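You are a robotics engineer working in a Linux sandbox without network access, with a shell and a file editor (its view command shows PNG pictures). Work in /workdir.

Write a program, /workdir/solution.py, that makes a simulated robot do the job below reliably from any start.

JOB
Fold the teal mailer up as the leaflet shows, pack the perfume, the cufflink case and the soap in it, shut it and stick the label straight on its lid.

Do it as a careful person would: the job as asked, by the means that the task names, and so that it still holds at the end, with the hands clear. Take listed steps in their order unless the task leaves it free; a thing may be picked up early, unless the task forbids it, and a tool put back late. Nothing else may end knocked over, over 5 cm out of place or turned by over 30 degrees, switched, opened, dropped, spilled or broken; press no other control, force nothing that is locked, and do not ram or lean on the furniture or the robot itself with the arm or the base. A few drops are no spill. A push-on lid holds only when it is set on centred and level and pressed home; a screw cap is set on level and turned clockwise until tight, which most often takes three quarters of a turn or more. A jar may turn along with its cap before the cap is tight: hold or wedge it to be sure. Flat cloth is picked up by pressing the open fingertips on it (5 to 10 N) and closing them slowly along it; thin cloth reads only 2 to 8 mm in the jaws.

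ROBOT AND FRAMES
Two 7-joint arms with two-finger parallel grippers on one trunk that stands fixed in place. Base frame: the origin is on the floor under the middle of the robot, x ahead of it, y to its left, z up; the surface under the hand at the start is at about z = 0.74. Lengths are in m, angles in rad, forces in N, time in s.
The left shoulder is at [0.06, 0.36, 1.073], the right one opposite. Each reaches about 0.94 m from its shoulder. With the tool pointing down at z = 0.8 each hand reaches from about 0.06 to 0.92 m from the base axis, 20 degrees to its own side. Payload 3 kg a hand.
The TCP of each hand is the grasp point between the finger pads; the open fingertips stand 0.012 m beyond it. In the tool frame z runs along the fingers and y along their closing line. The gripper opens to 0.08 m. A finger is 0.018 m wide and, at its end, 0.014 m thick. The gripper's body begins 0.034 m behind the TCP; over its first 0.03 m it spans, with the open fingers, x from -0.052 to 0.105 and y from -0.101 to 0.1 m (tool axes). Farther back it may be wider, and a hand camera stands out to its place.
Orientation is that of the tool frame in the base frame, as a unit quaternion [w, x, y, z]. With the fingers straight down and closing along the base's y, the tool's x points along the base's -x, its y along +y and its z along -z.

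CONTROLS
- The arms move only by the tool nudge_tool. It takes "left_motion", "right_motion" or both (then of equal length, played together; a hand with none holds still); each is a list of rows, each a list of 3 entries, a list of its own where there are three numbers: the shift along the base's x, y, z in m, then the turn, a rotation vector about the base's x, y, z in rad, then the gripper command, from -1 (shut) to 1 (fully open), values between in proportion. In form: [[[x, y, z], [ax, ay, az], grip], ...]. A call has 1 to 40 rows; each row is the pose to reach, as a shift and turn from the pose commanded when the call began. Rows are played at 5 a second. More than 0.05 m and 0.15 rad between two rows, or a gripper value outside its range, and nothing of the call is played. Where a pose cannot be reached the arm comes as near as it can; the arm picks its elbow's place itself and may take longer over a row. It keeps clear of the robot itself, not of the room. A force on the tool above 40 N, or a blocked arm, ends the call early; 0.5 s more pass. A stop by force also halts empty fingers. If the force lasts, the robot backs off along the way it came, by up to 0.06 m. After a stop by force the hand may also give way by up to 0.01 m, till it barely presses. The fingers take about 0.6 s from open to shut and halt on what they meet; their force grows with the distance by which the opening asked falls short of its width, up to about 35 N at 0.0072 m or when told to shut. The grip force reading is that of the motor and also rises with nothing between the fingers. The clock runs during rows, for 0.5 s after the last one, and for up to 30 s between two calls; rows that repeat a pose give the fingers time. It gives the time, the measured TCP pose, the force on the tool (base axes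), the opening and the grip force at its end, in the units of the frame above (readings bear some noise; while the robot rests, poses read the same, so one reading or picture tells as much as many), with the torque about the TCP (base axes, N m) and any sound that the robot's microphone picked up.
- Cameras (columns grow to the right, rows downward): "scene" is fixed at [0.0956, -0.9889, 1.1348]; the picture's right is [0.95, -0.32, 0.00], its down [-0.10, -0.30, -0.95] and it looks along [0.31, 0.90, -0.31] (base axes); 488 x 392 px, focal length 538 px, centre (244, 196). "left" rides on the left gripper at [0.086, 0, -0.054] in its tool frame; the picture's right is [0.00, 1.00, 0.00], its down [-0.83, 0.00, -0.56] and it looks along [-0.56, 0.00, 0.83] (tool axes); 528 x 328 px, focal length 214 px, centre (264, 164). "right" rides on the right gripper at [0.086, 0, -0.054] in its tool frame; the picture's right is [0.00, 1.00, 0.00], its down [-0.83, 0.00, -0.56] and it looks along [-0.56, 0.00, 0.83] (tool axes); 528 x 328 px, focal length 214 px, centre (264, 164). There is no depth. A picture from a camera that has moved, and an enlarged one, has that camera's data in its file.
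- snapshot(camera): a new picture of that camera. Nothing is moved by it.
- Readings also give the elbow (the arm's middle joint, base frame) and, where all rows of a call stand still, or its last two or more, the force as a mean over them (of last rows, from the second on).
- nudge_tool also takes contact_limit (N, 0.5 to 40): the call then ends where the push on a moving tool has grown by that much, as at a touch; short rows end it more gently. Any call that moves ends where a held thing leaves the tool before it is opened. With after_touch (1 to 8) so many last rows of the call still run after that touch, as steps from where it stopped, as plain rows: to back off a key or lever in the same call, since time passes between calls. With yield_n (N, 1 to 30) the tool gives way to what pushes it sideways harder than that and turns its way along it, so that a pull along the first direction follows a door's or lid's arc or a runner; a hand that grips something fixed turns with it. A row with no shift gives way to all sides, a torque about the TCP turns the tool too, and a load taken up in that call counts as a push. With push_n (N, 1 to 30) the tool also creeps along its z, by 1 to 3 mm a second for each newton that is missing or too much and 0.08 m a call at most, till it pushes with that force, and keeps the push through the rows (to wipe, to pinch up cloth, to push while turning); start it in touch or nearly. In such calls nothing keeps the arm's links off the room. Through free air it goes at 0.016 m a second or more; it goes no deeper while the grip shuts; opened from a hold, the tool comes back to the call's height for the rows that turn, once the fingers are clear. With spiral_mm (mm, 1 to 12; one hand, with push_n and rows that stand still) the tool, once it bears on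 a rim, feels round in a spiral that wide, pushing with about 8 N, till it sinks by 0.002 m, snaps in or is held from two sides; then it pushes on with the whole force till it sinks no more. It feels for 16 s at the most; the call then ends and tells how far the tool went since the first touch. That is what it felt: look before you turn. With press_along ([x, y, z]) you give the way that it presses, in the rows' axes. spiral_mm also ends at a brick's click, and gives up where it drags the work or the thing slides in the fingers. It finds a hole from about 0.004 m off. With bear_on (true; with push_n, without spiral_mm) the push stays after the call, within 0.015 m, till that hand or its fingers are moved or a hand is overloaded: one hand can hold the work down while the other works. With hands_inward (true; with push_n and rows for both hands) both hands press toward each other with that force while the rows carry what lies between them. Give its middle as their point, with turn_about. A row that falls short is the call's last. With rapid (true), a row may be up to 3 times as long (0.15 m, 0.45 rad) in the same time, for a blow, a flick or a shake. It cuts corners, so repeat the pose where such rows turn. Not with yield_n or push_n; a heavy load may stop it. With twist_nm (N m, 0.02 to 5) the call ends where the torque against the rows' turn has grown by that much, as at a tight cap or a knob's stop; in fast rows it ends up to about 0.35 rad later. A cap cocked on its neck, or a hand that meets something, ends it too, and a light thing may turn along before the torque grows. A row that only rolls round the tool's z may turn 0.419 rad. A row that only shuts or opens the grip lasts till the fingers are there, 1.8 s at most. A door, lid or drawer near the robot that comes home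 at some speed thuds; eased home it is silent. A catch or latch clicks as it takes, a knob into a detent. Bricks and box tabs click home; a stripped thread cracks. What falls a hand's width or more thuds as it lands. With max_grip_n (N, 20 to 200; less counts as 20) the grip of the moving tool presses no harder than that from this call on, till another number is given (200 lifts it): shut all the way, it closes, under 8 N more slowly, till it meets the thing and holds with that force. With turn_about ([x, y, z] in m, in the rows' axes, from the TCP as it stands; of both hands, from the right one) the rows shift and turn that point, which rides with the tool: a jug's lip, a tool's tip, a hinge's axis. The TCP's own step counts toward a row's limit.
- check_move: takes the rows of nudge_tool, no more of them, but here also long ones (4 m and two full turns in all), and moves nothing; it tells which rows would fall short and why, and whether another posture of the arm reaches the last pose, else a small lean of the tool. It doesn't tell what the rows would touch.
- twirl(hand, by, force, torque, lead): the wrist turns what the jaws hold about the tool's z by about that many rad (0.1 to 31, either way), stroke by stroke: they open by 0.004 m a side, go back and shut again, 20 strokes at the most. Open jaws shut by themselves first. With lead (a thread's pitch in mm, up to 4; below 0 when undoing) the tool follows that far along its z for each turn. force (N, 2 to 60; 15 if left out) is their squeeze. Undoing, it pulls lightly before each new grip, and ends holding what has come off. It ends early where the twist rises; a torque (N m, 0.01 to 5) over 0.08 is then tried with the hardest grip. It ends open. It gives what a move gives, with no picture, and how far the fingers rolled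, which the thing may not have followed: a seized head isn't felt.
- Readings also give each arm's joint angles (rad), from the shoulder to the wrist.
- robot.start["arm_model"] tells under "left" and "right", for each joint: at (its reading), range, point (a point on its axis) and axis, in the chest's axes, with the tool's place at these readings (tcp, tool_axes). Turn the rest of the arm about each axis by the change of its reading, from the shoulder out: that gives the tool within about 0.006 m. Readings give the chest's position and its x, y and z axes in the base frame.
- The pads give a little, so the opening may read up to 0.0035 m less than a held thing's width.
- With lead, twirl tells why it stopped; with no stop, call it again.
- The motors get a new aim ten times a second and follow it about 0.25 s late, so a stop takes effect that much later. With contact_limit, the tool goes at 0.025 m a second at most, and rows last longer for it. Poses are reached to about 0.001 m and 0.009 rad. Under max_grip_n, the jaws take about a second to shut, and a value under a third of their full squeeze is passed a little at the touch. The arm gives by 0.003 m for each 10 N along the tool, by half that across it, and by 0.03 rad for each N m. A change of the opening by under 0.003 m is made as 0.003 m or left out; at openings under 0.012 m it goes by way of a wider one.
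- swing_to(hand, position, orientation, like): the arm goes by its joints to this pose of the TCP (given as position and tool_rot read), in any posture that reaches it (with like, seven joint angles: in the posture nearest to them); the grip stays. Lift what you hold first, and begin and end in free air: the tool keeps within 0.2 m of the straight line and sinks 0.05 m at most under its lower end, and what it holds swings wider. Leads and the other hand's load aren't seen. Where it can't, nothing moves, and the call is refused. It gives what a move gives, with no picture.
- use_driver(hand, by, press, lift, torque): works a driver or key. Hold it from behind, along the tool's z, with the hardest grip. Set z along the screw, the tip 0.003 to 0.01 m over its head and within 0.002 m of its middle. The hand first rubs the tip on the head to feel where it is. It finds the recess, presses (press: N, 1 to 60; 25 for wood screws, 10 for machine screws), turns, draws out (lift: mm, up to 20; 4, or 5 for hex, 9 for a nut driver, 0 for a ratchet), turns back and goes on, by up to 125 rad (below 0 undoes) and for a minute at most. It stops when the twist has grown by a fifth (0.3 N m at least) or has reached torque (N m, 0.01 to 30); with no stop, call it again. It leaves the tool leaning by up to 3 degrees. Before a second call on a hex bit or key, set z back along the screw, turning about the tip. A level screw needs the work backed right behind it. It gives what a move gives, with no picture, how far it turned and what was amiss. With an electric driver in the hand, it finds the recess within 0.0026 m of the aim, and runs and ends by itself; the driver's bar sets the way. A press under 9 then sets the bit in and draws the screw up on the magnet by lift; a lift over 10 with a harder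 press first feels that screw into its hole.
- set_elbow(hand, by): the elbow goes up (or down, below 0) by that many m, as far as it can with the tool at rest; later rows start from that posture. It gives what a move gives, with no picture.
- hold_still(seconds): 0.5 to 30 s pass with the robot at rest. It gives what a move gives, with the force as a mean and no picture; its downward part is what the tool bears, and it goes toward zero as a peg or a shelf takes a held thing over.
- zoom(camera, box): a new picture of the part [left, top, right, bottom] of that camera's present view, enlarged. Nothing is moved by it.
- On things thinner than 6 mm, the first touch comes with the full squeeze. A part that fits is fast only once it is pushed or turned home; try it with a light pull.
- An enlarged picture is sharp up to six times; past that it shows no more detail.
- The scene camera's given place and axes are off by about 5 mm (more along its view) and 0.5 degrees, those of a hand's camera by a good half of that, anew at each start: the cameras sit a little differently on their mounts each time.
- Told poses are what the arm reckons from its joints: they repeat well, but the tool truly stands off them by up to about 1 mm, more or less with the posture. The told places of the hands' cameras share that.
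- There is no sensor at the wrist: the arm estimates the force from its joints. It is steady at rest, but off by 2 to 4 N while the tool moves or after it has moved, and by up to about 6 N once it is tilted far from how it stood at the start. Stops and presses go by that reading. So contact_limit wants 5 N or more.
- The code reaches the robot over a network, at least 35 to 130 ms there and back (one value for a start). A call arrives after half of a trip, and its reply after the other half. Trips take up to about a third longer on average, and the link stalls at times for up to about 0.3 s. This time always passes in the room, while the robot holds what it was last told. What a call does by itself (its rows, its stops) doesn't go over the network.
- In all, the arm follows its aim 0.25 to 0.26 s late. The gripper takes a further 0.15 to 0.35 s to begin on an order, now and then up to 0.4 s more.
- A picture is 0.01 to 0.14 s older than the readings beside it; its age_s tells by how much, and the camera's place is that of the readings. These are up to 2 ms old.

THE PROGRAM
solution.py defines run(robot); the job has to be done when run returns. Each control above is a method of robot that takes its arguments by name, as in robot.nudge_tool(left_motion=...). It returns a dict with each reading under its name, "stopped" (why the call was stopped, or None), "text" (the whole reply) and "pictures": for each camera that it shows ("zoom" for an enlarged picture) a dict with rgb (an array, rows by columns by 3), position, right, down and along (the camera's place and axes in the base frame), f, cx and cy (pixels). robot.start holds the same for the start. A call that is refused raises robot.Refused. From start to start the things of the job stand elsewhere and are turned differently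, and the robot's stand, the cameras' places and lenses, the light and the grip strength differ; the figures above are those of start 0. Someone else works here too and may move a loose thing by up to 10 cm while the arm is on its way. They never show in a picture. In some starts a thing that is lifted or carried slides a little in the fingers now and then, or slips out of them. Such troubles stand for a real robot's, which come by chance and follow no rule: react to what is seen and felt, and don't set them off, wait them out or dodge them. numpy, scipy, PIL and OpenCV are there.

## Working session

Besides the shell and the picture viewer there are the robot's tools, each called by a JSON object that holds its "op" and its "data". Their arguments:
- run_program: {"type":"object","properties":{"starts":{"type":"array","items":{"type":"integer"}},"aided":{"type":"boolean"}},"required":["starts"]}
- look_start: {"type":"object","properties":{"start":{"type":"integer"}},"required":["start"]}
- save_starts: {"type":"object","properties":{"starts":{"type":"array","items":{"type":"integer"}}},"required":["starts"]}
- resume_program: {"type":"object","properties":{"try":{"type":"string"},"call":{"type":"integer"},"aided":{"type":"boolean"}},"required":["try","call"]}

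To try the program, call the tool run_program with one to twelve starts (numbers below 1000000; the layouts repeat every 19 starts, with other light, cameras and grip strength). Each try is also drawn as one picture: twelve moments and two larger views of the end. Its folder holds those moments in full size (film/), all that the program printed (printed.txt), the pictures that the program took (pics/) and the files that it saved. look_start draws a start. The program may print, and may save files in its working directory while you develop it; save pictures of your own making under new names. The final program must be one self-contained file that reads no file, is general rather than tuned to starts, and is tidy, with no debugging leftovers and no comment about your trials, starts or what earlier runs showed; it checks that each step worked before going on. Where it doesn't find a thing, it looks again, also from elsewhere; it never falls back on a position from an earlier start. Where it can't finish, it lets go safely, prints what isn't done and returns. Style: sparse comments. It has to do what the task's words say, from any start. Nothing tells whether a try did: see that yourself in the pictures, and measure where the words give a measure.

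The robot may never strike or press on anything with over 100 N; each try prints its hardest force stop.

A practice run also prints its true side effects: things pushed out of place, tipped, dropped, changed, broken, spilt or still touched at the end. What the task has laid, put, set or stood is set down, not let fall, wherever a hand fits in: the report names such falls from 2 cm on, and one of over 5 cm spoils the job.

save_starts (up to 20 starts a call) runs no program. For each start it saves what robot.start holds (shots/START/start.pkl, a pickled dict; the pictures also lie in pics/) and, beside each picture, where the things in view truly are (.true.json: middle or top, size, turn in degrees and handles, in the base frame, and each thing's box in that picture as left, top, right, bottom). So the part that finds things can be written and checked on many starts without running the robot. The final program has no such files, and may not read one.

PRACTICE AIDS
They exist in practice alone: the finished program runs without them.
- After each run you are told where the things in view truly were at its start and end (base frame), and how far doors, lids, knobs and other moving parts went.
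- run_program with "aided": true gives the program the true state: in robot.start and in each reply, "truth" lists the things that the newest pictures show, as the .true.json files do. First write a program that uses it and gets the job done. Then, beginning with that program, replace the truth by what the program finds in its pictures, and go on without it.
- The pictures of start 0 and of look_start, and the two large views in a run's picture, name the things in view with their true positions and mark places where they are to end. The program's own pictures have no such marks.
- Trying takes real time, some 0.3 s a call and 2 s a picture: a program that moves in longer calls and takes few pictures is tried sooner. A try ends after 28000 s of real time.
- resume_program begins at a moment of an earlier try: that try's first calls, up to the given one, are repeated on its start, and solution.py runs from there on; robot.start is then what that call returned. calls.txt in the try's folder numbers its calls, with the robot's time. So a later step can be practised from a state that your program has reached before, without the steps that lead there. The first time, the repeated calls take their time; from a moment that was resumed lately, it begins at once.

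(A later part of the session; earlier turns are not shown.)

{"op": "resume_program", "data": {"try": "074_start9", "call": 98, "aided": true}}

```text
start 9: the program ran to its end; ended at 380 s after 87 calls; force stops 0; side effects: gift mailer front is still touched; picture: runs/075_start9/film.png
truly, at the start (base frame, m): teal mailer middle [0.521, 0.024, 0.741], turned -122.0 degrees; perfume middle [0.691, 0.272, 0.751], turned 139.0 degrees; teal mailer inside top [0.525, 0.022, 0.743], turned -122.0 degrees; cufflink case middle [0.472, 0.348, 0.75], turned -145.0 degrees; soap middle [0.726, 0.109, 0.749], turned -31.0 degrees; label middle [0.534, -0.399, 0.815], turned -60.0 degrees; teal mailer right back ear middle [0.537, -0.119, 0.741], turned to 0.0 degrees (shut 90.0, open 0.0); teal mailer right outer wall middle [0.458, -0.079, 0.741], turned to -0.0 degrees (shut 90.0, open 0.0); teal mailer right wall top middle [0.44, -0.108, 0.741], turned to 0.0 degrees (shut 90.0, open 0.0); teal mailer right inner wall middle [0.422, -0.136, 0.741], turned to 0.0 degrees (shut 90.0, open 0.0); teal mailer right lid wing middle [0.62, -0.156, 0.741], turned to 0.0 degrees (shut 90.0, open 0.0); teal mailer back wall middle [0.598, -0.023, 0.741], turned to -0.0 degrees (shut 90.0, open 0.0); teal mailer right front ear middle [0.387, -0.026, 0.741], turned to -0.0 degrees (shut 90.0, open 0.0); teal mailer lid middle [0.672, -0.069, 0.741], turned to -0.0 degrees (shut 90.0, open 0.0); label feeder middle [0.569, -0.378, 0.777], turned -60.0 degrees; teal mailer front wall middle [0.446, 0.071, 0.741], turned to 0.0 degrees (shut 90.0, open 0.0)
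truly, at the end (base frame, m): teal mailer middle [0.5, 0.046, 0.742], turned -90.0 degrees; perfume middle [0.693, 0.358, 0.751], turned 180.0 degrees; teal mailer inside top [0.504, 0.046, 0.743], turned -90.0 degrees; cufflink case middle [0.472, 0.348, 0.75], turned -145.0 degrees; soap middle [0.573, 0.379, 0.749], turned -90.0 degrees; label middle [0.534, -0.399, 0.815], turned -60.0 degrees; teal mailer front wall middle [0.441, 0.046, 0.772], turned to 90.2 degrees (shut 90.0, open 0.0); teal mailer left inner wall middle [0.5, 0.13, 0.774], turned to 99.9 degrees (shut 90.0, open 0.0); teal mailer left wall top middle [0.5, 0.134, 0.803], turned to 79.3 degrees (shut 90.0, open 0.0); teal mailer left outer wall middle [0.5, 0.137, 0.772], turned to 89.6 degrees (shut 90.0, open 0.0); teal mailer back wall middle [0.559, 0.046, 0.772], turned to 90.6 degrees (shut 90.0, open 0.0); teal mailer left lid wing middle [0.551, 0.147, 0.861], turned to 19.0 degrees (shut 90.0, open 0.0); teal mailer lid middle [0.558, 0.046, 0.86], turned to -0.1 degrees (shut 90.0, open 0.0); teal mailer right lid wing middle [0.559, -0.056, 0.861], turned to -1.2 degrees (shut 90.0, open 0.0); teal mailer right front ear middle [0.467, -0.048, 0.771], turned to 75.9 degrees (shut 90.0, open 0.0); teal mailer right back ear middle [0.534, -0.049, 0.771], turned to 73.4 degrees (shut 90.0, open 0.0)
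truly, parts that move: teal mailer right back ear turns from 90 (shut) to 0 (open) degrees: 0 at the start, -18.2 to 89.7 on the way, 73.4 at the end; teal mailer right outer wall turns from 90 (shut) to 0 (open) degrees: -0 at the start, -0 to 0.9 on the way, 0 at the end; teal mailer right wall top turns from 90 (shut) to 0 (open) degrees: 0 at the start, -0.1 to 0.1 on the way, -0.1 at the end; teal mailer right inner wall turns from 90 (shut) to 0 (open) degrees: 0 at the start, 0 to 0.1 on the way, 0.1 at the end; teal mailer right lid wing turns from 90 (shut) to 0 (open) degrees: 0 at the start, -1.2 to 0.1 on the way, -1.2 at the end; teal mailer back wall turns from 90 (shut) to 0 (open) degrees: -0 at the start, -0 to 144.3 on the way, 90.6 at the end; teal mailer right front ear turns from 90 (shut) to 0 (open) degrees: -0 at the start, -27.6 to 89.9 on the way, 75.9 at the end; teal mailer lid turns from 90 (shut) to 0 (open) degrees: -0 at the start, -0.8 to 5.3 on the way, -0.1 at the end
11:fold_ears t=380
```

```bash
cd /workdir; ./lg '075*' 8 12 170
```

```text
#### unit 8 fold_ears call 98
99 194s pinch_wall+3   FW=85 BW=82 
100 197s pinch_wall+5   FW=90 BW=80 
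101 198s pinch_wall+6   mailer=505,0,741,-90,0 
  >look 505,0,-90 share=0.90 ov=0.92 err=-0.3,0.1,-0.0
107 206s fold_ears+6   LBE=-5 
109 210s fold_ears+9   LLW=55 BW=84 LBE=78 
110 212s fold_ears+10   LLW=26 LBE=38 
111 213s fold_ears+6   BW=82 
113 218s fold_ears+9   LFE=80 
114 220s fold_ears+10   LFE=40 
116 230s fold_ears+14   LFE=91 LBE=90 
117 232s fold_ears+15   LFE=75 LBE=71 
118 237s look+8   BW=74 
  >look 505,-1,-90 share=0.89 ov=0.93 err=0.2,0.1,-0.1
#### unit 9 curl_side call 122
125 249s feel_edge+4 lF=1,8,0 rF=-3,-4,6  mailer=505,-2,741,-90,0 
126 252s curl_side+10 rF=-3,-3,7  LWT=4 LIW=37 
127 262s curl_side+11 rF=-1,-1,7  mailer=505,0,742,-90,0 LFE=88 LIW=24 LBE=78 LOW=61 
128 264s curl_side+11   LFE=86 LIW=27 LBE=71 LOW=44 
129 267s look+8   BW=71 
  >look 505,-1,-90 share=0.91 ov=0.90 err=0.0,-0.7,0.1
#### unit 10 left call 133
136 278s lock_side+14 rF=-2,-1,7  LWT=6 LIW=35 LOW=50 
137 282s lock_side+15   LFE=89 LWT=8 LIW=44 LBE=89 LOW=88 
138 283s lock_side+16   LWT=13 LIW=63 LBE=91 LOW=90 
139 285s free_wall+3   FW=88 
141 292s lock_side+23   mailer=502,-1,741,-93,0 LLW=10 LID=2 
142 296s lock_side+24   mailer=503,2,742,-92,0 LLW=19 TF=2 LWT=50 LIW=123 BW=88 !! stopped in row 12 (left hand): the held thing left the tool; the commanded pose is now 
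143 298s lock_side+24   mailer=505,1,741,-91,0 
144 301s press_side+6 lF=-1,3,12  LLW=16 LWT=55 
145 302s press_side+10 lF=-4,6,15  mailer=507,-1,741,-90,0 LWT=61 LIW=118 
146 304s press_side+10 lF=-2,5,14  LLW=18 LWT=78 LIW=102 
147 305s press_side+10 lF=-3,7,16  LWT=81 LIW=100 !! heard: click, click
148 306s press_side+11   mailer=505,-1,742,-90,0 LLW=16 
149 308s press_side+14   mailer=502,1,741,-93,0 LLW=19 LBE=90 
  >look 502,1,-93 share=0.86 ov=0.88 err=0.2,0.1,0.2 LFE:82/90 LBE:84/90
#### unit 11 fold_ears call 160
163 334s pinch_wall+5   FW=90 
164 336s pinch_wall+6   mailer=500,45,741,-90,0 
  >look 499,45,-90 share=0.87 ov=0.90 err=-1.4,0.1,-0.1
172 348s fold_ears+9 lF=-2,4,6  mailer=501,47,742,-89,0 RBE=79 
173 349s fold_ears+10   RBE=39 
174 351s fold_ears+6   BW=91 
176 355s fold_ears+9 lF=-1,3,6  RFE=79 
177 357s fold_ears+10   RFE=39 
179 368s fold_ears+14 lF=-1,4,6  RFE=90 RBE=90 
181 375s look+8 lF=-0,3,7  LID=-0 
  >look 499,46,-90 share=0.88 ov=0.90 err=-1.1,-0.3,0.1 RFE:73/90 RBE:75/90
```

```bash
cd /workdir; ./build
```

```text
(no output)
```

{"op": "run_program", "data": {"starts": [0,1,3,7,8,10,15,17], "aided": true}}

```text
start 0: the program ran to its end; ended at 885 s after 466 calls; force stops 0; side effects: none; picture: runs/076_start0/film.png
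truly, at the start (base frame, m): teal mailer middle [0.419, -0.301, 0.741], turned 7.0 degrees; perfume middle [0.419, 0.184, 0.751], turned 131.0 degrees; teal mailer inside top [0.419, -0.297, 0.743], turned 7.0 degrees; cufflink case middle [0.527, 0.257, 0.75], turned 150.0 degrees; soap middle [0.303, 0.082, 0.749], turned 170.0 degrees; label middle [0.382, -0.506, 0.815], turned -86.0 degrees; teal mailer front wall middle [0.43, -0.39, 0.741], turned to 0.0 degrees (shut 90.0, open 0.0); label feeder middle [0.422, -0.503, 0.777], turned -86.0 degrees; leaflet middle [0.734, 0.062, 0.873], turned -84.0 degrees; teal mailer right front ear middle [0.542, -0.376, 0.741], turned to -0.0 degrees (shut 90.0, open 0.0); teal mailer right outer wall middle [0.54, -0.287, 0.741], turned to -0.0 degrees (shut 90.0, open 0.0); teal mailer left front ear middle [0.317, -0.402, 0.741], turned to -0.0 degrees (shut 90.0, open 0.0); teal mailer right wall top middle [0.573, -0.283, 0.741], turned to 0.0 degrees (shut 90.0, open 0.0); teal mailer back wall middle [0.408, -0.212, 0.741], turned to -0.0 degrees (shut 90.0, open 0.0); teal mailer left outer wall middle [0.298, -0.316, 0.741], turned to -0.0 degrees (shut 90.0, open 0.0); teal mailer right inner wall middle [0.606, -0.279, 0.741], turned to 0.0 degrees (shut 90.0, open 0.0)
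truly, at the end (base frame, m): teal mailer middle [0.445, -0.035, 0.741], turned -90.0 degrees; perfume middle [0.447, 0.001, 0.754], turned 180.0 degrees; teal mailer inside top [0.449, -0.035, 0.743], turned -90.0 degrees; cufflink case middle [0.467, -0.058, 0.753], turned 90.0 degrees; soap middle [0.421, 0.439, 0.749], turned 91.0 degrees; label middle [0.382, -0.506, 0.815], turned -86.0 degrees; teal mailer left lid wing middle [0.498, 0.066, 0.861], turned to 20.0 degrees (shut 90.0, open 0.0); teal mailer right lid wing middle [0.503, -0.137, 0.861], turned to 6.6 degrees (shut 90.0, open 0.0); teal mailer right wall top middle [0.445, -0.123, 0.803], turned to 78.5 degrees (shut 90.0, open 0.0); teal mailer left wall top middle [0.445, 0.053, 0.803], turned to 78.3 degrees (shut 90.0, open 0.0); teal mailer tuck flap middle [0.507, -0.035, 0.944], turned to 1.3 degrees (shut 90.0, open 0.0); teal mailer right outer wall middle [0.445, -0.126, 0.772], turned to 89.7 degrees (shut 90.0, open 0.0); teal mailer left outer wall middle [0.445, 0.056, 0.772], turned to 89.7 degrees (shut 90.0, open 0.0); teal mailer right inner wall middle [0.445, -0.119, 0.774], turned to 100.7 degrees (shut 90.0, open 0.0); teal mailer left inner wall middle [0.445, 0.049, 0.774], turned to 100.9 degrees (shut 90.0, open 0.0); teal mailer lid middle [0.506, -0.035, 0.86], turned to -0.5 degrees (shut 90.0, open 0.0)
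truly, parts that move: teal mailer front wall turns from 90 (shut) to 0 (open) degrees: 0 at the start, 0 to 145.4 on the way, 90 at the end; teal mailer right front ear turns from 90 (shut) to 0 (open) degrees: -0 at the start, -24.9 to 90.1 on the way, 89.5 at the end; teal mailer right outer wall turns from 90 (shut) to 0 (open) degrees: -0 at the start, -0 to 90.5 on the way, 89.7 at the end; teal mailer left front ear turns from 90 (shut) to 0 (open) degrees: -0 at the start, -24.9 to 90 on the way, 89.5 at the end; teal mailer right wall top turns from 90 (shut) to 0 (open) degrees: 0 at the start, -0.2 to 79.6 on the way, 78.5 at the end; teal mailer back wall turns from 90 (shut) to 0 (open) degrees: -0 at the start, -0 to 144.5 on the way, 89.3 at the end; teal mailer left outer wall turns from 90 (shut) to 0 (open) degrees: -0 at the start, -0 to 90.5 on the way, 89.7 at the end; teal mailer right inner wall turns from 90 (shut) to 0 (open) degrees: 0 at the start, 0 to 126.8 on the way, 100.7 at the end
Not done: pack it, shut it, label it (the soap could not be packed).
16:the soap could not be pa t=885

start 1: the program ran to its end; ended at 839 s after 457 calls; force stops 1, the hardest at 41 N; side effects: none; picture: runs/076_start1/film.png
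truly, at the start (base frame, m): teal mailer middle [0.399, -0.193, 0.741], turned -82.0 degrees; perfume middle [0.403, 0.169, 0.751], turned -85.0 degrees; teal mailer inside top [0.403, -0.192, 0.743], turned -82.0 degrees; cufflink case middle [0.504, 0.202, 0.75], turned -155.0 degrees; soap middle [0.653, 0.077, 0.749], turned 6.0 degrees; label middle [0.524, -0.479, 0.815], turned -85.0 degrees; teal mailer right back ear middle [0.503, -0.292, 0.741], turned to 0.0 degrees (shut 90.0, open 0.0); teal mailer right lid wing middle [0.59, -0.268, 0.741], turned to 0.0 degrees (shut 90.0, open 0.0); label feeder middle [0.565, -0.475, 0.777], turned -85.0 degrees; teal mailer right outer wall middle [0.417, -0.313, 0.741], turned to -0.0 degrees (shut 90.0, open 0.0); teal mailer right wall top middle [0.421, -0.346, 0.741], turned to 0.0 degrees (shut 90.0, open 0.0); teal mailer right inner wall middle [0.426, -0.379, 0.741], turned to 0.0 degrees (shut 90.0, open 0.0); teal mailer back wall middle [0.488, -0.18, 0.741], turned to -0.0 degrees (shut 90.0, open 0.0); teal mailer lid middle [0.575, -0.167, 0.741], turned to -0.0 degrees (shut 90.0, open 0.0); teal mailer right front ear middle [0.328, -0.318, 0.741], turned to -0.0 degrees (shut 90.0, open 0.0); teal mailer left lid wing middle [0.561, -0.066, 0.741], turned to 0.0 degrees (shut 90.0, open 0.0)
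truly, at the end (base frame, m): teal mailer middle [0.49, 0.06, 0.741], turned -90.0 degrees; perfume middle [0.492, 0.096, 0.754], turned 0.0 degrees; teal mailer inside top [0.494, 0.06, 0.743], turned -90.0 degrees; cufflink case middle [0.511, 0.037, 0.753], turned 90.0 degrees; soap middle [0.63, 0.399, 0.749], turned -90.0 degrees; label middle [0.524, -0.479, 0.815], turned -85.0 degrees; teal mailer left lid wing middle [0.543, 0.161, 0.861], turned to 19.3 degrees (shut 90.0, open 0.0); teal mailer right lid wing middle [0.548, -0.042, 0.861], turned to 7.7 degrees (shut 90.0, open 0.0); teal mailer right wall top middle [0.49, -0.028, 0.803], turned to 79.5 degrees (shut 90.0, open 0.0); teal mailer left wall top middle [0.489, 0.147, 0.803], turned to 78.2 degrees (shut 90.0, open 0.0); teal mailer tuck flap middle [0.552, 0.06, 0.944], turned to 1.3 degrees (shut 90.0, open 0.0); teal mailer right outer wall middle [0.49, -0.031, 0.772], turned to 89.6 degrees (shut 90.0, open 0.0); teal mailer left outer wall middle [0.489, 0.151, 0.772], turned to 89.7 degrees (shut 90.0, open 0.0); teal mailer right inner wall middle [0.49, -0.024, 0.774], turned to 99.7 degrees (shut 90.0, open 0.0); teal mailer left inner wall middle [0.489, 0.144, 0.774], turned to 100.9 degrees (shut 90.0, open 0.0); teal mailer left back ear middle [0.523, 0.147, 0.771], turned to 89.5 degrees (shut 90.0, open 0.0)
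truly, parts that move: teal mailer right back ear turns from 90 (shut) to 0 (open) degrees: 0 at the start, -17.3 to 90 on the way, 89.5 at the end; teal mailer right lid wing turns from 90 (shut) to 0 (open) degrees: 0 at the start, 0 to 8.4 on the way, 7.7 at the end; teal mailer right outer wall turns from 90 (shut) to 0 (open) degrees: -0 at the start, -0 to 90.5 on the way, 89.6 at the end; teal mailer right wall top turns from 90 (shut) to 0 (open) degrees: 0 at the start, -0.1 to 80.7 on the way, 79.5 at the end; teal mailer right inner wall turns from 90 (shut) to 0 (open) degrees: 0 at the start, 0 to 123.7 on the way, 99.7 at the end; teal mailer back wall turns from 90 (shut) to 0 (open) degrees: -0 at the start, -0 to 144 on the way, 89.4 at the end; teal mailer lid turns from 90 (shut) to 0 (open) degrees: -0 at the start, -3.2 to 6 on the way, -0.7 at the end; teal mailer right front ear turns from 90 (shut) to 0 (open) degrees: -0 at the start, -25.9 to 90 on the way, 89.5 at the end
Not done: pack it, shut it, label it (the soap could not be packed).
16:the soap could not be pa t=839

start 3: the program ran to its end; ended at 253 s after 128 calls; force stops 1, the hardest at 40 N; side effects: none; picture: runs/076_start3/film.png
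truly, at the start (base frame, m): teal mailer middle [0.467, -0.25, 0.741], turned -85.0 degrees; perfume middle [0.579, 0.01, 0.751], turned -45.0 degrees; teal mailer inside top [0.471, -0.25, 0.743], turned -85.0 degrees; cufflink case middle [0.489, 0.081, 0.75], turned 93.0 degrees; soap middle [0.517, 0.198, 0.749], turned -66.0 degrees; label middle [0.635, -0.427, 0.815], turned -89.0 degrees; teal mailer right front ear middle [0.39, -0.371, 0.741], turned to -0.0 degrees (shut 90.0, open 0.0); teal mailer right outer wall middle [0.478, -0.371, 0.741], turned to -0.0 degrees (shut 90.0, open 0.0); teal mailer right wall top middle [0.481, -0.405, 0.741], turned to 0.0 degrees (shut 90.0, open 0.0); teal mailer right inner wall middle [0.485, -0.438, 0.741], turned to 0.0 degrees (shut 90.0, open 0.0); teal mailer front wall middle [0.379, -0.258, 0.741], turned to 0.0 degrees (shut 90.0, open 0.0); teal mailer left inner wall middle [0.45, -0.062, 0.741], turned to 0.0 degrees (shut 90.0, open 0.0); teal mailer right back ear middle [0.566, -0.355, 0.741], turned to 0.0 degrees (shut 90.0, open 0.0); teal mailer back wall middle [0.557, -0.242, 0.741], turned to -0.0 degrees (shut 90.0, open 0.0); teal mailer left wall top middle [0.453, -0.095, 0.741], turned to 0.0 degrees (shut 90.0, open 0.0); teal mailer left back ear middle [0.545, -0.129, 0.741], turned to 0.0 degrees (shut 90.0, open 0.0)
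truly, at the end (base frame, m): teal mailer middle [0.428, -0.02, 0.742], turned -94.0 degrees; perfume middle [0.718, 0.306, 0.751], turned 0.0 degrees; teal mailer inside top [0.432, -0.021, 0.743], turned -94.0 degrees; cufflink case middle [0.44, 0.366, 0.75], turned 90.0 degrees; soap middle [0.539, 0.346, 0.749], turned -90.0 degrees; label middle [0.635, -0.427, 0.815], turned -89.0 degrees; teal mailer right inner wall middle [0.416, -0.209, 0.742], turned to 0.0 degrees (shut 90.0, open 0.0); teal mailer right wall top middle [0.418, -0.175, 0.742], turned to 0.1 degrees (shut 90.0, open 0.0); teal mailer left wall top middle [0.438, 0.135, 0.742], turned to 0.1 degrees (shut 90.0, open 0.0); teal mailer left inner wall middle [0.44, 0.168, 0.742], turned to 0.0 degrees (shut 90.0, open 0.0); teal mailer left front ear middle [0.347, 0.099, 0.742], turned to 0.0 degrees (shut 90.0, open 0.0); teal mailer right outer wall middle [0.42, -0.142, 0.742], turned to -0.0 degrees (shut 90.0, open 0.0); teal mailer left outer wall middle [0.436, 0.101, 0.742], turned to 0.0 degrees (shut 90.0, open 0.0); teal mailer right front ear middle [0.333, -0.128, 0.742], turned to 0.4 degrees (shut 90.0, open 0.0); teal mailer right back ear middle [0.509, -0.139, 0.742], turned to 0.1 degrees (shut 90.0, open 0.0); teal mailer left back ear middle [0.523, 0.088, 0.742], turned to 0.0 degrees (shut 90.0, open 0.0)
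truly, parts that move: teal mailer right front ear turns from 90 (shut) to 0 (open) degrees: -0 at the start, -0 to 0.4 on the way, 0.4 at the end; teal mailer right outer wall turns from 90 (shut) to 0 (open) degrees: -0 at the start, -0 to -0 on the way, -0 at the end; teal mailer right wall top turns from 90 (shut) to 0 (open) degrees: 0 at the start, 0 to 0.1 on the way, 0.1 at the end; teal mailer right inner wall turns from 90 (shut) to 0 (open) degrees: 0 at the start, 0 to 0 on the way, 0 at the end; teal mailer front wall turns from 90 (shut) to 0 (open) degrees: 0 at the start, 0 to 0.4 on the way, 0.4 at the end; teal mailer left inner wall turns from 90 (shut) to 0 (open) degrees: 0 at the start, 0 to 0 on the way, 0 at the end; teal mailer right back ear turns from 90 (shut) to 0 (open) degrees: 0 at the start, 0 to 0.1 on the way, 0.1 at the end; teal mailer back wall turns from 90 (shut) to 0 (open) degrees: -0 at the start, -0 to 1.6 on the way, 0 at the end
Not done: fold the mailer, pack it, shut it, label it (the mailer's back would not fold).
5:lift t=252

start 7: the program ran to its end; ended at 563 s after 283 calls; force stops 4, the hardest at 54 N; side effects: none; picture: runs/076_start7/film.png
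truly, at the start (base frame, m): teal mailer middle [0.482, 0.049, 0.741], turned -144.0 degrees; perfume middle [0.485, 0.337, 0.751], turned 55.0 degrees; teal mailer inside top [0.484, 0.045, 0.743], turned -144.0 degrees; cufflink case middle [0.656, 0.369, 0.75], turned 88.0 degrees; label middle [0.382, -0.283, 0.815], turned -56.0 degrees; teal mailer lid middle [0.587, -0.094, 0.741], turned to -0.0 degrees (shut 90.0, open 0.0); teal mailer right lid wing middle [0.506, -0.155, 0.741], turned to 0.0 degrees (shut 90.0, open 0.0); teal mailer tuck flap middle [0.637, -0.162, 0.741], turned to -0.0 degrees (shut 90.0, open 0.0); teal mailer back wall middle [0.535, -0.023, 0.741], turned to -0.0 degrees (shut 90.0, open 0.0); teal mailer right back ear middle [0.443, -0.09, 0.741], turned to 0.0 degrees (shut 90.0, open 0.0); teal mailer left front ear middle [0.521, 0.187, 0.741], turned to -0.0 degrees (shut 90.0, open 0.0); label feeder middle [0.416, -0.26, 0.777], turned -56.0 degrees; teal mailer left lid wing middle [0.67, -0.034, 0.741], turned to 0.0 degrees (shut 90.0, open 0.0); teal mailer front wall middle [0.429, 0.12, 0.741], turned to 0.0 degrees (shut 90.0, open 0.0); teal mailer left back ear middle [0.626, 0.045, 0.741], turned to 0.0 degrees (shut 90.0, open 0.0); teal mailer right outer wall middle [0.384, -0.023, 0.741], turned to -0.0 degrees (shut 90.0, open 0.0)
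truly, at the end (base frame, m): teal mailer middle [0.513, 0.014, 0.741], turned -89.0 degrees; perfume middle [0.488, 0.43, 0.751], turned 0.0 degrees; teal mailer inside top [0.517, 0.014, 0.743], turned -89.0 degrees; cufflink case middle [0.608, 0.49, 0.75], turned 90.0 degrees; soap middle [0.407, 0.49, 0.749], turned -90.0 degrees; label middle [0.382, -0.283, 0.815], turned -56.0 degrees; teal mailer left inner wall middle [0.511, 0.128, 0.816], turned to 78.8 degrees (shut 90.0, open 0.0); teal mailer right lid wing middle [0.61, -0.086, 0.855], turned to 0.1 degrees (shut 90.0, open 0.0); teal mailer left wall top middle [0.511, 0.146, 0.791], turned to 3.5 degrees (shut 90.0, open 0.0); teal mailer right front ear middle [0.449, -0.1, 0.77], turned to -10.0 degrees (shut 90.0, open 0.0); teal mailer left lid wing middle [0.595, 0.114, 0.859], turned to 32.1 degrees (shut 90.0, open 0.0); teal mailer tuck flap middle [0.633, 0.016, 0.935], turned to 1.1 degrees (shut 90.0, open 0.0); teal mailer left front ear middle [0.475, 0.104, 0.773], turned to 82.0 degrees (shut 90.0, open 0.0); teal mailer right outer wall middle [0.515, -0.107, 0.742], turned to 0.0 degrees (shut 90.0, open 0.0); teal mailer left outer wall middle [0.511, 0.124, 0.765], turned to 50.3 degrees (shut 90.0, open 0.0); teal mailer lid middle [0.608, 0.016, 0.854], turned to 0.4 degrees (shut 90.0, open 0.0)
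truly, parts that move: teal mailer lid turns from 90 (shut) to 0 (open) degrees: -0 at the start, -0.6 to 6.4 on the way, 0.4 at the end; teal mailer right lid wing turns from 90 (shut) to 0 (open) degrees: 0 at the start, 0 to 0.1 on the way, 0.1 at the end; teal mailer tuck flap turns from 90 (shut) to 0 (open) degrees: -0 at the start, -0.7 to 11.5 on the way, 1.1 at the end; teal mailer back wall turns from 90 (shut) to 0 (open) degrees: -0 at the start, -0 to 144.4 on the way, 72.1 at the end; teal mailer right back ear turns from 90 (shut) to 0 (open) degrees: 0 at the start, -18.4 to 0 on the way, -4.1 at the end; teal mailer left front ear turns from 90 (shut) to 0 (open) degrees: -0 at the start, -25.2 to 93.3 on the way, 82 at the end; teal mailer left lid wing turns from 90 (shut) to 0 (open) degrees: 0 at the start, 0 to 58.9 on the way, 32.1 at the end; teal mailer front wall turns from 90 (shut) to 0 (open) degrees: 0 at the start, 0 to 145.5 on the way, 84.2 at the end
Not done: fold the mailer, pack it, shut it, label it (the mailer's left outer would not fold).
10:left t=563

start 8: the program ran to its end; ended at 912 s after 474 calls; force stops 0; side effects: none; picture: runs/076_start8/film.png
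truly, at the start (base frame, m): teal mailer middle [0.363, -0.012, 0.741], turned -117.0 degrees; perfume middle [0.469, 0.31, 0.751], turned 180.0 degrees; teal mailer inside top [0.367, -0.014, 0.743], turned -117.0 degrees; cufflink case middle [0.588, 0.132, 0.75], turned -137.0 degrees; soap middle [0.365, 0.348, 0.749], turned 104.0 degrees; label middle [0.562, -0.42, 0.815], turned -88.0 degrees; teal mailer tuck flap middle [0.597, -0.13, 0.741], turned to -0.0 degrees (shut 90.0, open 0.0); teal mailer right lid wing middle [0.476, -0.184, 0.741], turned to 0.0 degrees (shut 90.0, open 0.0); teal mailer lid middle [0.521, -0.092, 0.741], turned to -0.0 degrees (shut 90.0, open 0.0); leaflet middle [0.76, 0.195, 0.873], turned -98.0 degrees; teal mailer left inner wall middle [0.448, 0.156, 0.741], turned to 0.0 degrees (shut 90.0, open 0.0); teal mailer back wall middle [0.443, -0.053, 0.741], turned to -0.0 degrees (shut 90.0, open 0.0); teal mailer right back ear middle [0.391, -0.153, 0.741], turned to 0.0 degrees (shut 90.0, open 0.0); teal mailer left lid wing middle [0.568, -0.001, 0.741], turned to 0.0 degrees (shut 90.0, open 0.0); teal mailer left wall top middle [0.433, 0.126, 0.741], turned to 0.0 degrees (shut 90.0, open 0.0); label feeder middle [0.603, -0.419, 0.777], turned -88.0 degrees
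truly, at the end (base frame, m): label middle [0.472, 0.083, 0.802], turned -86.0 degrees; teal mailer right wall top middle [0.479, 0.025, 0.803], turned to 78.1 degrees (shut 90.0, open 0.0); teal mailer left wall top middle [0.471, 0.2, 0.803], turned to 78.1 degrees (shut 90.0, open 0.0); teal mailer right outer wall middle [0.479, 0.021, 0.772], turned to 89.7 degrees (shut 90.0, open 0.0); teal mailer right lid wing middle [0.479, 0.034, 0.778], turned to 92.0 degrees (shut 90.0, open 0.0); teal mailer left outer wall middle [0.471, 0.203, 0.772], turned to 89.7 degrees (shut 90.0, open 0.0); teal mailer right inner wall middle [0.479, 0.029, 0.774], turned to 101.1 degrees (shut 90.0, open 0.0); teal mailer left inner wall middle [0.472, 0.196, 0.774], turned to 101.1 degrees (shut 90.0, open 0.0); teal mailer lid middle [0.476, 0.112, 0.8], turned to 91.5 degrees (shut 90.0, open 0.0); teal mailer front wall middle [0.416, 0.11, 0.772], turned to 89.5 degrees (shut 90.0, open 0.0); teal mailer tuck flap middle [0.419, 0.11, 0.771], turned to 88.1 degrees (shut 90.0, open 0.0); leaflet middle [0.76, 0.195, 0.873], turned -98.0 degrees; label feeder middle [0.603, -0.419, 0.777], turned -88.0 degrees
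truly, parts that move: teal mailer tuck flap turns from 90 (shut) to 0 (open) degrees: -0 at the start, -1.1 to 103.6 on the way, 88.1 at the end; teal mailer right lid wing turns from 90 (shut) to 0 (open) degrees: 0 at the start, 0 to 162.3 on the way, 92 at the end; teal mailer lid turns from 90 (shut) to 0 (open) degrees: -0 at the start, -4.3 to 91.5 on the way, 91.5 at the end; teal mailer left inner wall turns from 90 (shut) to 0 (open) degrees: 0 at the start, 0 to 125.6 on the way, 101.1 at the end; teal mailer back wall turns from 90 (shut) to 0 (open) degrees: -0 at the start, -0 to 145.3 on the way, 90.8 at the end; teal mailer right back ear turns from 90 (shut) to 0 (open) degrees: 0 at the start, -20.8 to 90.5 on the way, 89.5 at the end; teal mailer left lid wing turns from 90 (shut) to 0 (open) degrees: 0 at the start, 0 to 160.2 on the way, 90.1 at the end; teal mailer left wall top turns from 90 (shut) to 0 (open) degrees: 0 at the start, 0 to 80.1 on the way, 78.1 at the end
20:stick t=912

start 10: the program ran to its end; ended at 1007 s after 494 calls; force stops 0; side effects: none; picture: runs/076_start10/film.png
truly, at the start (base frame, m): teal mailer middle [0.519, -0.127, 0.741], turned -106.0 degrees; perfume middle [0.67, 0.195, 0.751], turned -120.0 degrees; teal mailer inside top [0.523, -0.128, 0.743], turned -106.0 degrees; cufflink case middle [0.512, 0.173, 0.75], turned -55.0 degrees; soap middle [0.465, 0.291, 0.749], turned -179.0 degrees; label middle [0.64, -0.405, 0.815], turned -120.0 degrees; teal mailer right lid wing middle [0.661, -0.275, 0.741], turned to 0.0 degrees (shut 90.0, open 0.0); teal mailer right back ear middle [0.572, -0.261, 0.741], turned to 0.0 degrees (shut 90.0, open 0.0); teal mailer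 lid middle [0.689, -0.176, 0.741], turned to -0.0 degrees (shut 90.0, open 0.0); teal mailer back wall middle [0.605, -0.152, 0.741], turned to -0.0 degrees (shut 90.0, open 0.0); teal mailer tuck flap middle [0.77, -0.2, 0.741], turned to -0.0 degrees (shut 90.0, open 0.0); teal mailer right outer wall middle [0.485, -0.243, 0.741], turned to -0.0 degrees (shut 90.0, open 0.0); label feeder middle [0.676, -0.426, 0.777], turned -120.0 degrees; teal mailer right wall top middle [0.475, -0.276, 0.741], turned to 0.0 degrees (shut 90.0, open 0.0); teal mailer left lid wing middle [0.719, -0.079, 0.741], turned to 0.0 degrees (shut 90.0, open 0.0); teal mailer right inner wall middle [0.466, -0.308, 0.741], turned to 0.0 degrees (shut 90.0, open 0.0)
truly, at the end (base frame, m): label middle [0.496, 0.028, 0.802], turned -88.0 degrees; teal mailer left wall top middle [0.489, 0.148, 0.803], turned to 77.7 degrees (shut 90.0, open 0.0); teal mailer right wall top middle [0.494, -0.027, 0.803], turned to 83.7 degrees (shut 90.0, open 0.0); teal mailer right outer wall middle [0.494, -0.03, 0.772], turned to 89.6 degrees (shut 90.0, open 0.0); teal mailer left outer wall middle [0.489, 0.151, 0.772], turned to 89.7 degrees (shut 90.0, open 0.0); teal mailer right lid wing middle [0.495, -0.017, 0.778], turned to 95.7 degrees (shut 90.0, open 0.0); teal mailer left inner wall middle [0.489, 0.144, 0.774], turned to 101.4 degrees (shut 90.0, open 0.0); teal mailer right inner wall middle [0.494, -0.023, 0.773], turned to 95.6 degrees (shut 90.0, open 0.0); teal mailer lid middle [0.492, 0.061, 0.8], turned to 91.5 degrees (shut 90.0, open 0.0); teal mailer front wall middle [0.432, 0.059, 0.772], turned to 89.5 degrees (shut 90.0, open 0.0); teal mailer back wall middle [0.55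, 0.062, 0.772], turned to 90.8 degrees (shut 90.0, open 0.0); label feeder middle [0.677, -0.425, 0.777], turned -121.0 degrees
truly, parts that move: teal mailer right lid wing turns from 90 (shut) to 0 (open) degrees: 0 at the start, 0 to 162.5 on the way, 95.7 at the end; teal mailer right back ear turns from 90 (shut) to 0 (open) degrees: 0 at the start, -19.1 to 94.5 on the way, 89.5 at the end; teal mailer lid turns from 90 (shut) to 0 (open) degrees: -0 at the start, -7.3 to 91.5 on the way, 91.5 at the end; teal mailer back wall turns from 90 (shut) to 0 (open) degrees: -0 at the start, -0 to 144.7 on the way, 90.8 at the end; teal mailer tuck flap turns from 90 (shut) to 0 (open) degrees: -0 at the start, -1.1 to 103.6 on the way, 88.1 at the end; teal mailer right outer wall turns from 90 (shut) to 0 (open) degrees: -0 at the start, -0 to 90.4 on the way, 89.6 at the end; teal mailer right wall top turns from 90 (shut) to 0 (open) degrees: 0 at the start, -0.1 to 83.9 on the way, 83.7 at the end; teal mailer left lid wing turns from 90 (shut) to 0 (open) degrees: 0 at the start, 0 to 158.6 on the way, 90.3 at the end
20:stick t=1007

start 15: the program ran to its end; ended at 851 s after 419 calls; force stops 0; side effects: none; picture: runs/076_start15/film.png
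truly, at the start (base frame, m): teal mailer middle [0.372, -0.081, 0.741], turned -110.0 degrees; perfume middle [0.607, 0.147, 0.751], turned -85.0 degrees; teal mailer inside top [0.376, -0.082, 0.743], turned -110.0 degrees; cufflink case middle [0.476, 0.359, 0.75], turned -166.0 degrees; soap middle [0.422, 0.212, 0.749], turned 13.0 degrees; label middle [0.619, -0.403, 0.815], turned -89.0 degrees; teal mailer right lid wing middle [0.505, -0.238, 0.741], turned to 0.0 degrees (shut 90.0, open 0.0); teal mailer tuck flap middle [0.618, -0.17, 0.741], turned to -0.0 degrees (shut 90.0, open 0.0); teal mailer lid middle [0.539, -0.141, 0.741], turned to -0.0 degrees (shut 90.0, open 0.0); label feeder middle [0.66, -0.402, 0.777], turned -89.0 degrees; teal mailer right back ear middle [0.416, -0.218, 0.741], turned to 0.0 degrees (shut 90.0, open 0.0); teal mailer back wall middle [0.456, -0.111, 0.741], turned to -0.0 degrees (shut 90.0, open 0.0); teal mailer left lid wing middle [0.574, -0.046, 0.741], turned to 0.0 degrees (shut 90.0, open 0.0); teal mailer left inner wall middle [0.436, 0.097, 0.741], turned to 0.0 degrees (shut 90.0, open 0.0); teal mailer left back ear middle [0.494, -0.004, 0.741], turned to 0.0 degrees (shut 90.0, open 0.0); teal mailer right outer wall middle [0.33, -0.195, 0.741], turned to -0.0 degrees (shut 90.0, open 0.0)
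truly, at the end (base frame, m): label middle [0.461, -0.025, 0.802], turned -86.0 degrees; teal mailer left wall top middle [0.457, 0.095, 0.803], turned to 77.2 degrees (shut 90.0, open 0.0); teal mailer right wall top middle [0.466, -0.08, 0.803], turned to 78.1 degrees (shut 90.0, open 0.0); teal mailer left outer wall middle [0.457, 0.098, 0.772], turned to 89.7 degrees (shut 90.0, open 0.0); teal mailer right outer wall middle [0.466, -0.083, 0.772], turned to 89.7 degrees (shut 90.0, open 0.0); teal mailer right lid wing middle [0.466, -0.071, 0.778], turned to 91.3 degrees (shut 90.0, open 0.0); teal mailer left inner wall middle [0.457, 0.091, 0.774], turned to 101.9 degrees (shut 90.0, open 0.0); teal mailer right inner wall middle [0.466, -0.076, 0.774], turned to 101.1 degrees (shut 90.0, open 0.0); teal mailer lid middle [0.462, 0.008, 0.8], turned to 91.5 degrees (shut 90.0, open 0.0); teal mailer front wall middle [0.402, 0.005, 0.772], turned to 89.5 degrees (shut 90.0, open 0.0); label feeder middle [0.66, -0.401, 0.777], turned -88.0 degrees; leaflet middle [0.847, 0.116, 0.873], turned -90.0 degrees
truly, parts that move: teal mailer right lid wing turns from 90 (shut) to 0 (open) degrees: 0 at the start, 0 to 161.3 on the way, 91.3 at the end; teal mailer tuck flap turns from 90 (shut) to 0 (open) degrees: -0 at the start, -1.1 to 103.7 on the way, 88.1 at the end; teal mailer lid turns from 90 (shut) to 0 (open) degrees: -0 at the start, -6.1 to 91.5 on the way, 91.5 at the end; teal mailer right back ear turns from 90 (shut) to 0 (open) degrees: 0 at the start, -18.2 to 90.1 on the way, 89.5 at the end; teal mailer back wall turns from 90 (shut) to 0 (open) degrees: -0 at the start, -0 to 144.3 on the way, 90.8 at the end; teal mailer left lid wing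 turns from 90 (shut) to 0 (open) degrees: 0 at the start, 0 to 159.4 on the way, 90.5 at the end; teal mailer left inner wall turns from 90 (shut) to 0 (open) degrees: 0 at the start, 0 to 125.8 on the way, 101.9 at the end; teal mailer left back ear turns from 90 (shut) to 0 (open) degrees: 0 at the start, -18.2 to 90.9 on the way, 89.5 at the end
20:stick t=851

start 17: the program ran to its end; ended at 572 s after 285 calls; force stops 4, the hardest at 49 N; side effects: none; picture: runs/076_start17/film.png
truly, at the start (base frame, m): teal mailer middle [0.374, -0.132, 0.741], turned -91.0 degrees; perfume middle [0.437, 0.256, 0.751], turned -125.0 degrees; teal mailer inside top [0.378, -0.132, 0.743], turned -91.0 degrees; cufflink case middle [0.491, 0.057, 0.75], turned -160.0 degrees; soap middle [0.342, 0.14, 0.749], turned 169.0 degrees; label middle [0.558, -0.414, 0.815], turned -62.0 degrees; label feeder middle [0.595, -0.394, 0.777], turned -62.0 degrees; leaflet middle [0.759, 0.108, 0.873], turned -82.0 degrees; teal mailer right lid wing middle [0.551, -0.237, 0.741], turned to 0.0 degrees (shut 90.0, open 0.0); teal mailer right back ear middle [0.46, -0.247, 0.741], turned to 0.0 degrees (shut 90.0, open 0.0); teal mailer left lid wing middle [0.554, -0.033, 0.741], turned to 0.0 degrees (shut 90.0, open 0.0); teal mailer lid middle [0.551, -0.135, 0.741], turned to -0.0 degrees (shut 90.0, open 0.0); teal mailer tuck flap middle [0.635, -0.136, 0.741], turned to -0.0 degrees (shut 90.0, open 0.0); teal mailer left back ear middle [0.464, -0.02, 0.741], turned to 0.0 degrees (shut 90.0, open 0.0); teal mailer left inner wall middle [0.377, 0.056, 0.741], turned to 0.0 degrees (shut 90.0, open 0.0); teal mailer right inner wall middle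 [0.371, -0.321, 0.741], turned to 0.0 degrees (shut 90.0, open 0.0)
truly, at the end (base frame, m): teal mailer middle [0.453, -0.043, 0.741], turned -89.0 degrees; perfume middle [0.439, 0.398, 0.751], turned 180.0 degrees; teal mailer inside top [0.457, -0.043, 0.743], turned -89.0 degrees; cufflink case middle [0.641, 0.438, 0.75], turned 90.0 degrees; soap middle [0.561, 0.398, 0.749], turned 90.0 degrees; label middle [0.558, -0.414, 0.815], turned -62.0 degrees; teal mailer left inner wall middle [0.451, 0.072, 0.817], turned to 76.9 degrees (shut 90.0, open 0.0); teal mailer right lid wing middle [0.558, -0.142, 0.853], turned to 0.1 degrees (shut 90.0, open 0.0); teal mailer left wall top middle [0.45, 0.089, 0.791], turned to 3.3 degrees (shut 90.0, open 0.0); teal mailer right front ear middle [0.39, -0.157, 0.77], turned to -8.8 degrees (shut 90.0, open 0.0); teal mailer left lid wing middle [0.547, 0.06, 0.855], turned to 18.8 degrees (shut 90.0, open 0.0); teal mailer left front ear middle [0.415, 0.048, 0.773], turned to 81.7 degrees (shut 90.0, open 0.0); teal mailer right outer wall middle [0.456, -0.164, 0.742], turned to 0.0 degrees (shut 90.0, open 0.0); teal mailer left outer wall middle [0.451, 0.068, 0.765], turned to 50.1 degrees (shut 90.0, open 0.0); teal mailer right wall top middle [0.457, -0.198, 0.742], turned to -0.1 degrees (shut 90.0, open 0.0); teal mailer right back ear middle [0.527, -0.155, 0.768], turned to -4.8 degrees (shut 90.0, open 0.0)
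truly, parts that move: teal mailer right lid wing turns from 90 (shut) to 0 (open) degrees: 0 at the start, 0 to 0.1 on the way, 0.1 at the end; teal mailer right back ear turns from 90 (shut) to 0 (open) degrees: 0 at the start, -17.6 to 0 on the way, -4.8 at the end; teal mailer left lid wing turns from 90 (shut) to 0 (open) degrees: 0 at the start, 0 to 54 on the way, 18.8 at the end; teal mailer lid turns from 90 (shut) to 0 (open) degrees: -0 at the start, -2.3 to 5.2 on the way, -0.2 at the end; teal mailer tuck flap turns from 90 (shut) to 0 (open) degrees: -0 at the start, -1.1 to 9 on the way, 1.3 at the end; teal mailer left back ear turns from 90 (shut) to 0 (open) degrees: 0 at the start, -17.6 to 89.5 on the way, 70.4 at the end; teal mailer left inner wall turns from 90 (shut) to 0 (open) degrees: 0 at the start, 0 to 142.1 on the way, 76.9 at the end; teal mailer right inner wall turns from 90 (shut) to 0 (open) degrees: 0 at the start, 0 to 0.2 on the way, 0.1 at the end
Not done: fold the mailer, pack it, shut it, label it (the mailer's left outer would not fold).
10:left t=572
```

```bash
cd /workdir && ls && wc -l src/*.py && ./lg 076_start0 16 16 200 | head -80
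```

```text
build
dev
ed
fk
fkq
last
lg
mk
pics
py
runs
shots
solution.py
src
start0
zs
  122 src/a_head.py
  191 src/b_shapes.py
  234 src/c_see.py
  217 src/d_arms.py
  325 src/e_steps.py
  138 src/f_plan.py
  464 src/g_job.py
 1691 total
#### unit 16 the soap could not be pa call 353
  >find soap 422,439,-90 match=0.65 share=0.27 0.5,-0.2,-0.7
  >find soap 412,430,-178 match=0.56 share=0.18 -9.2,-8.6,-89.3
  !! Stopped the soap has moved
  >look 445,-35,-90 share=0.83 ov=0.68 err=-0.2,-0.3,0.1
  >find soap 421,439,-90 match=0.62 share=0.43 0.5,-0.5,-0.8
  >find soap 411,430,-178 match=0.56 share=0.32 -9.6,-8.7,-89.0
  !! Stopped the soap has moved
  >look 445,-35,-90 share=0.82 ov=0.68 err=-0.2,-0.3,0.0
  >find soap 421,439,-90 match=0.60 share=0.43 0.4,-0.5,-0.6
  >find soap 412,430,-178 match=0.58 share=0.36 -8.9,-8.9,-89.2
  !! Stopped the soap has moved
  >look 445,-35,-90 share=0.81 ov=0.68 err=-0.2,-0.2,0.0
  >find soap 422,439,-89 match=0.61 share=0.45 0.6,-0.4,-0.5
  >find soap 412,430,-178 match=0.58 share=0.41 -9.3,-8.9,-88.9
  !! Stopped the soap has moved
  >look 445,-35,-90 share=0.81 ov=0.68 err=-0.3,-0.2,0.0
  >find soap 421,439,-90 match=0.60 share=0.39 0.4,-0.4,-0.7
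  >find soap 412,430,-178 match=0.58 share=0.18 -8.8,-8.8,-89.0
  !! Stopped the soap has moved
  >look 445,-35,-90 share=0.81 ov=0.68 err=-0.1,-0.2,0.1
  >find soap 421,439,-90 match=0.62 share=0.39 0.4,-0.4,-0.8
  >find soap 412,431,-179 match=0.53 share=0.25 -9.1,-8.4,-89.5
  !! Stopped the soap has moved
  >look 445,-35,-90 share=0.81 ov=0.68 err=-0.3,-0.1,-0.0
  >find soap 422,439,-90 match=0.61 share=0.41 0.7,-0.4,-0.7
  >find soap 412,431,-178 match=0.55 share=0.32 -9.1,-8.4,-89.3
  !! Stopped the soap has moved
  >look 445,-35,-90 share=0.80 ov=0.68 err=-0.3,-0.0,-0.0
  !! Trouble the soap could not be packed
```

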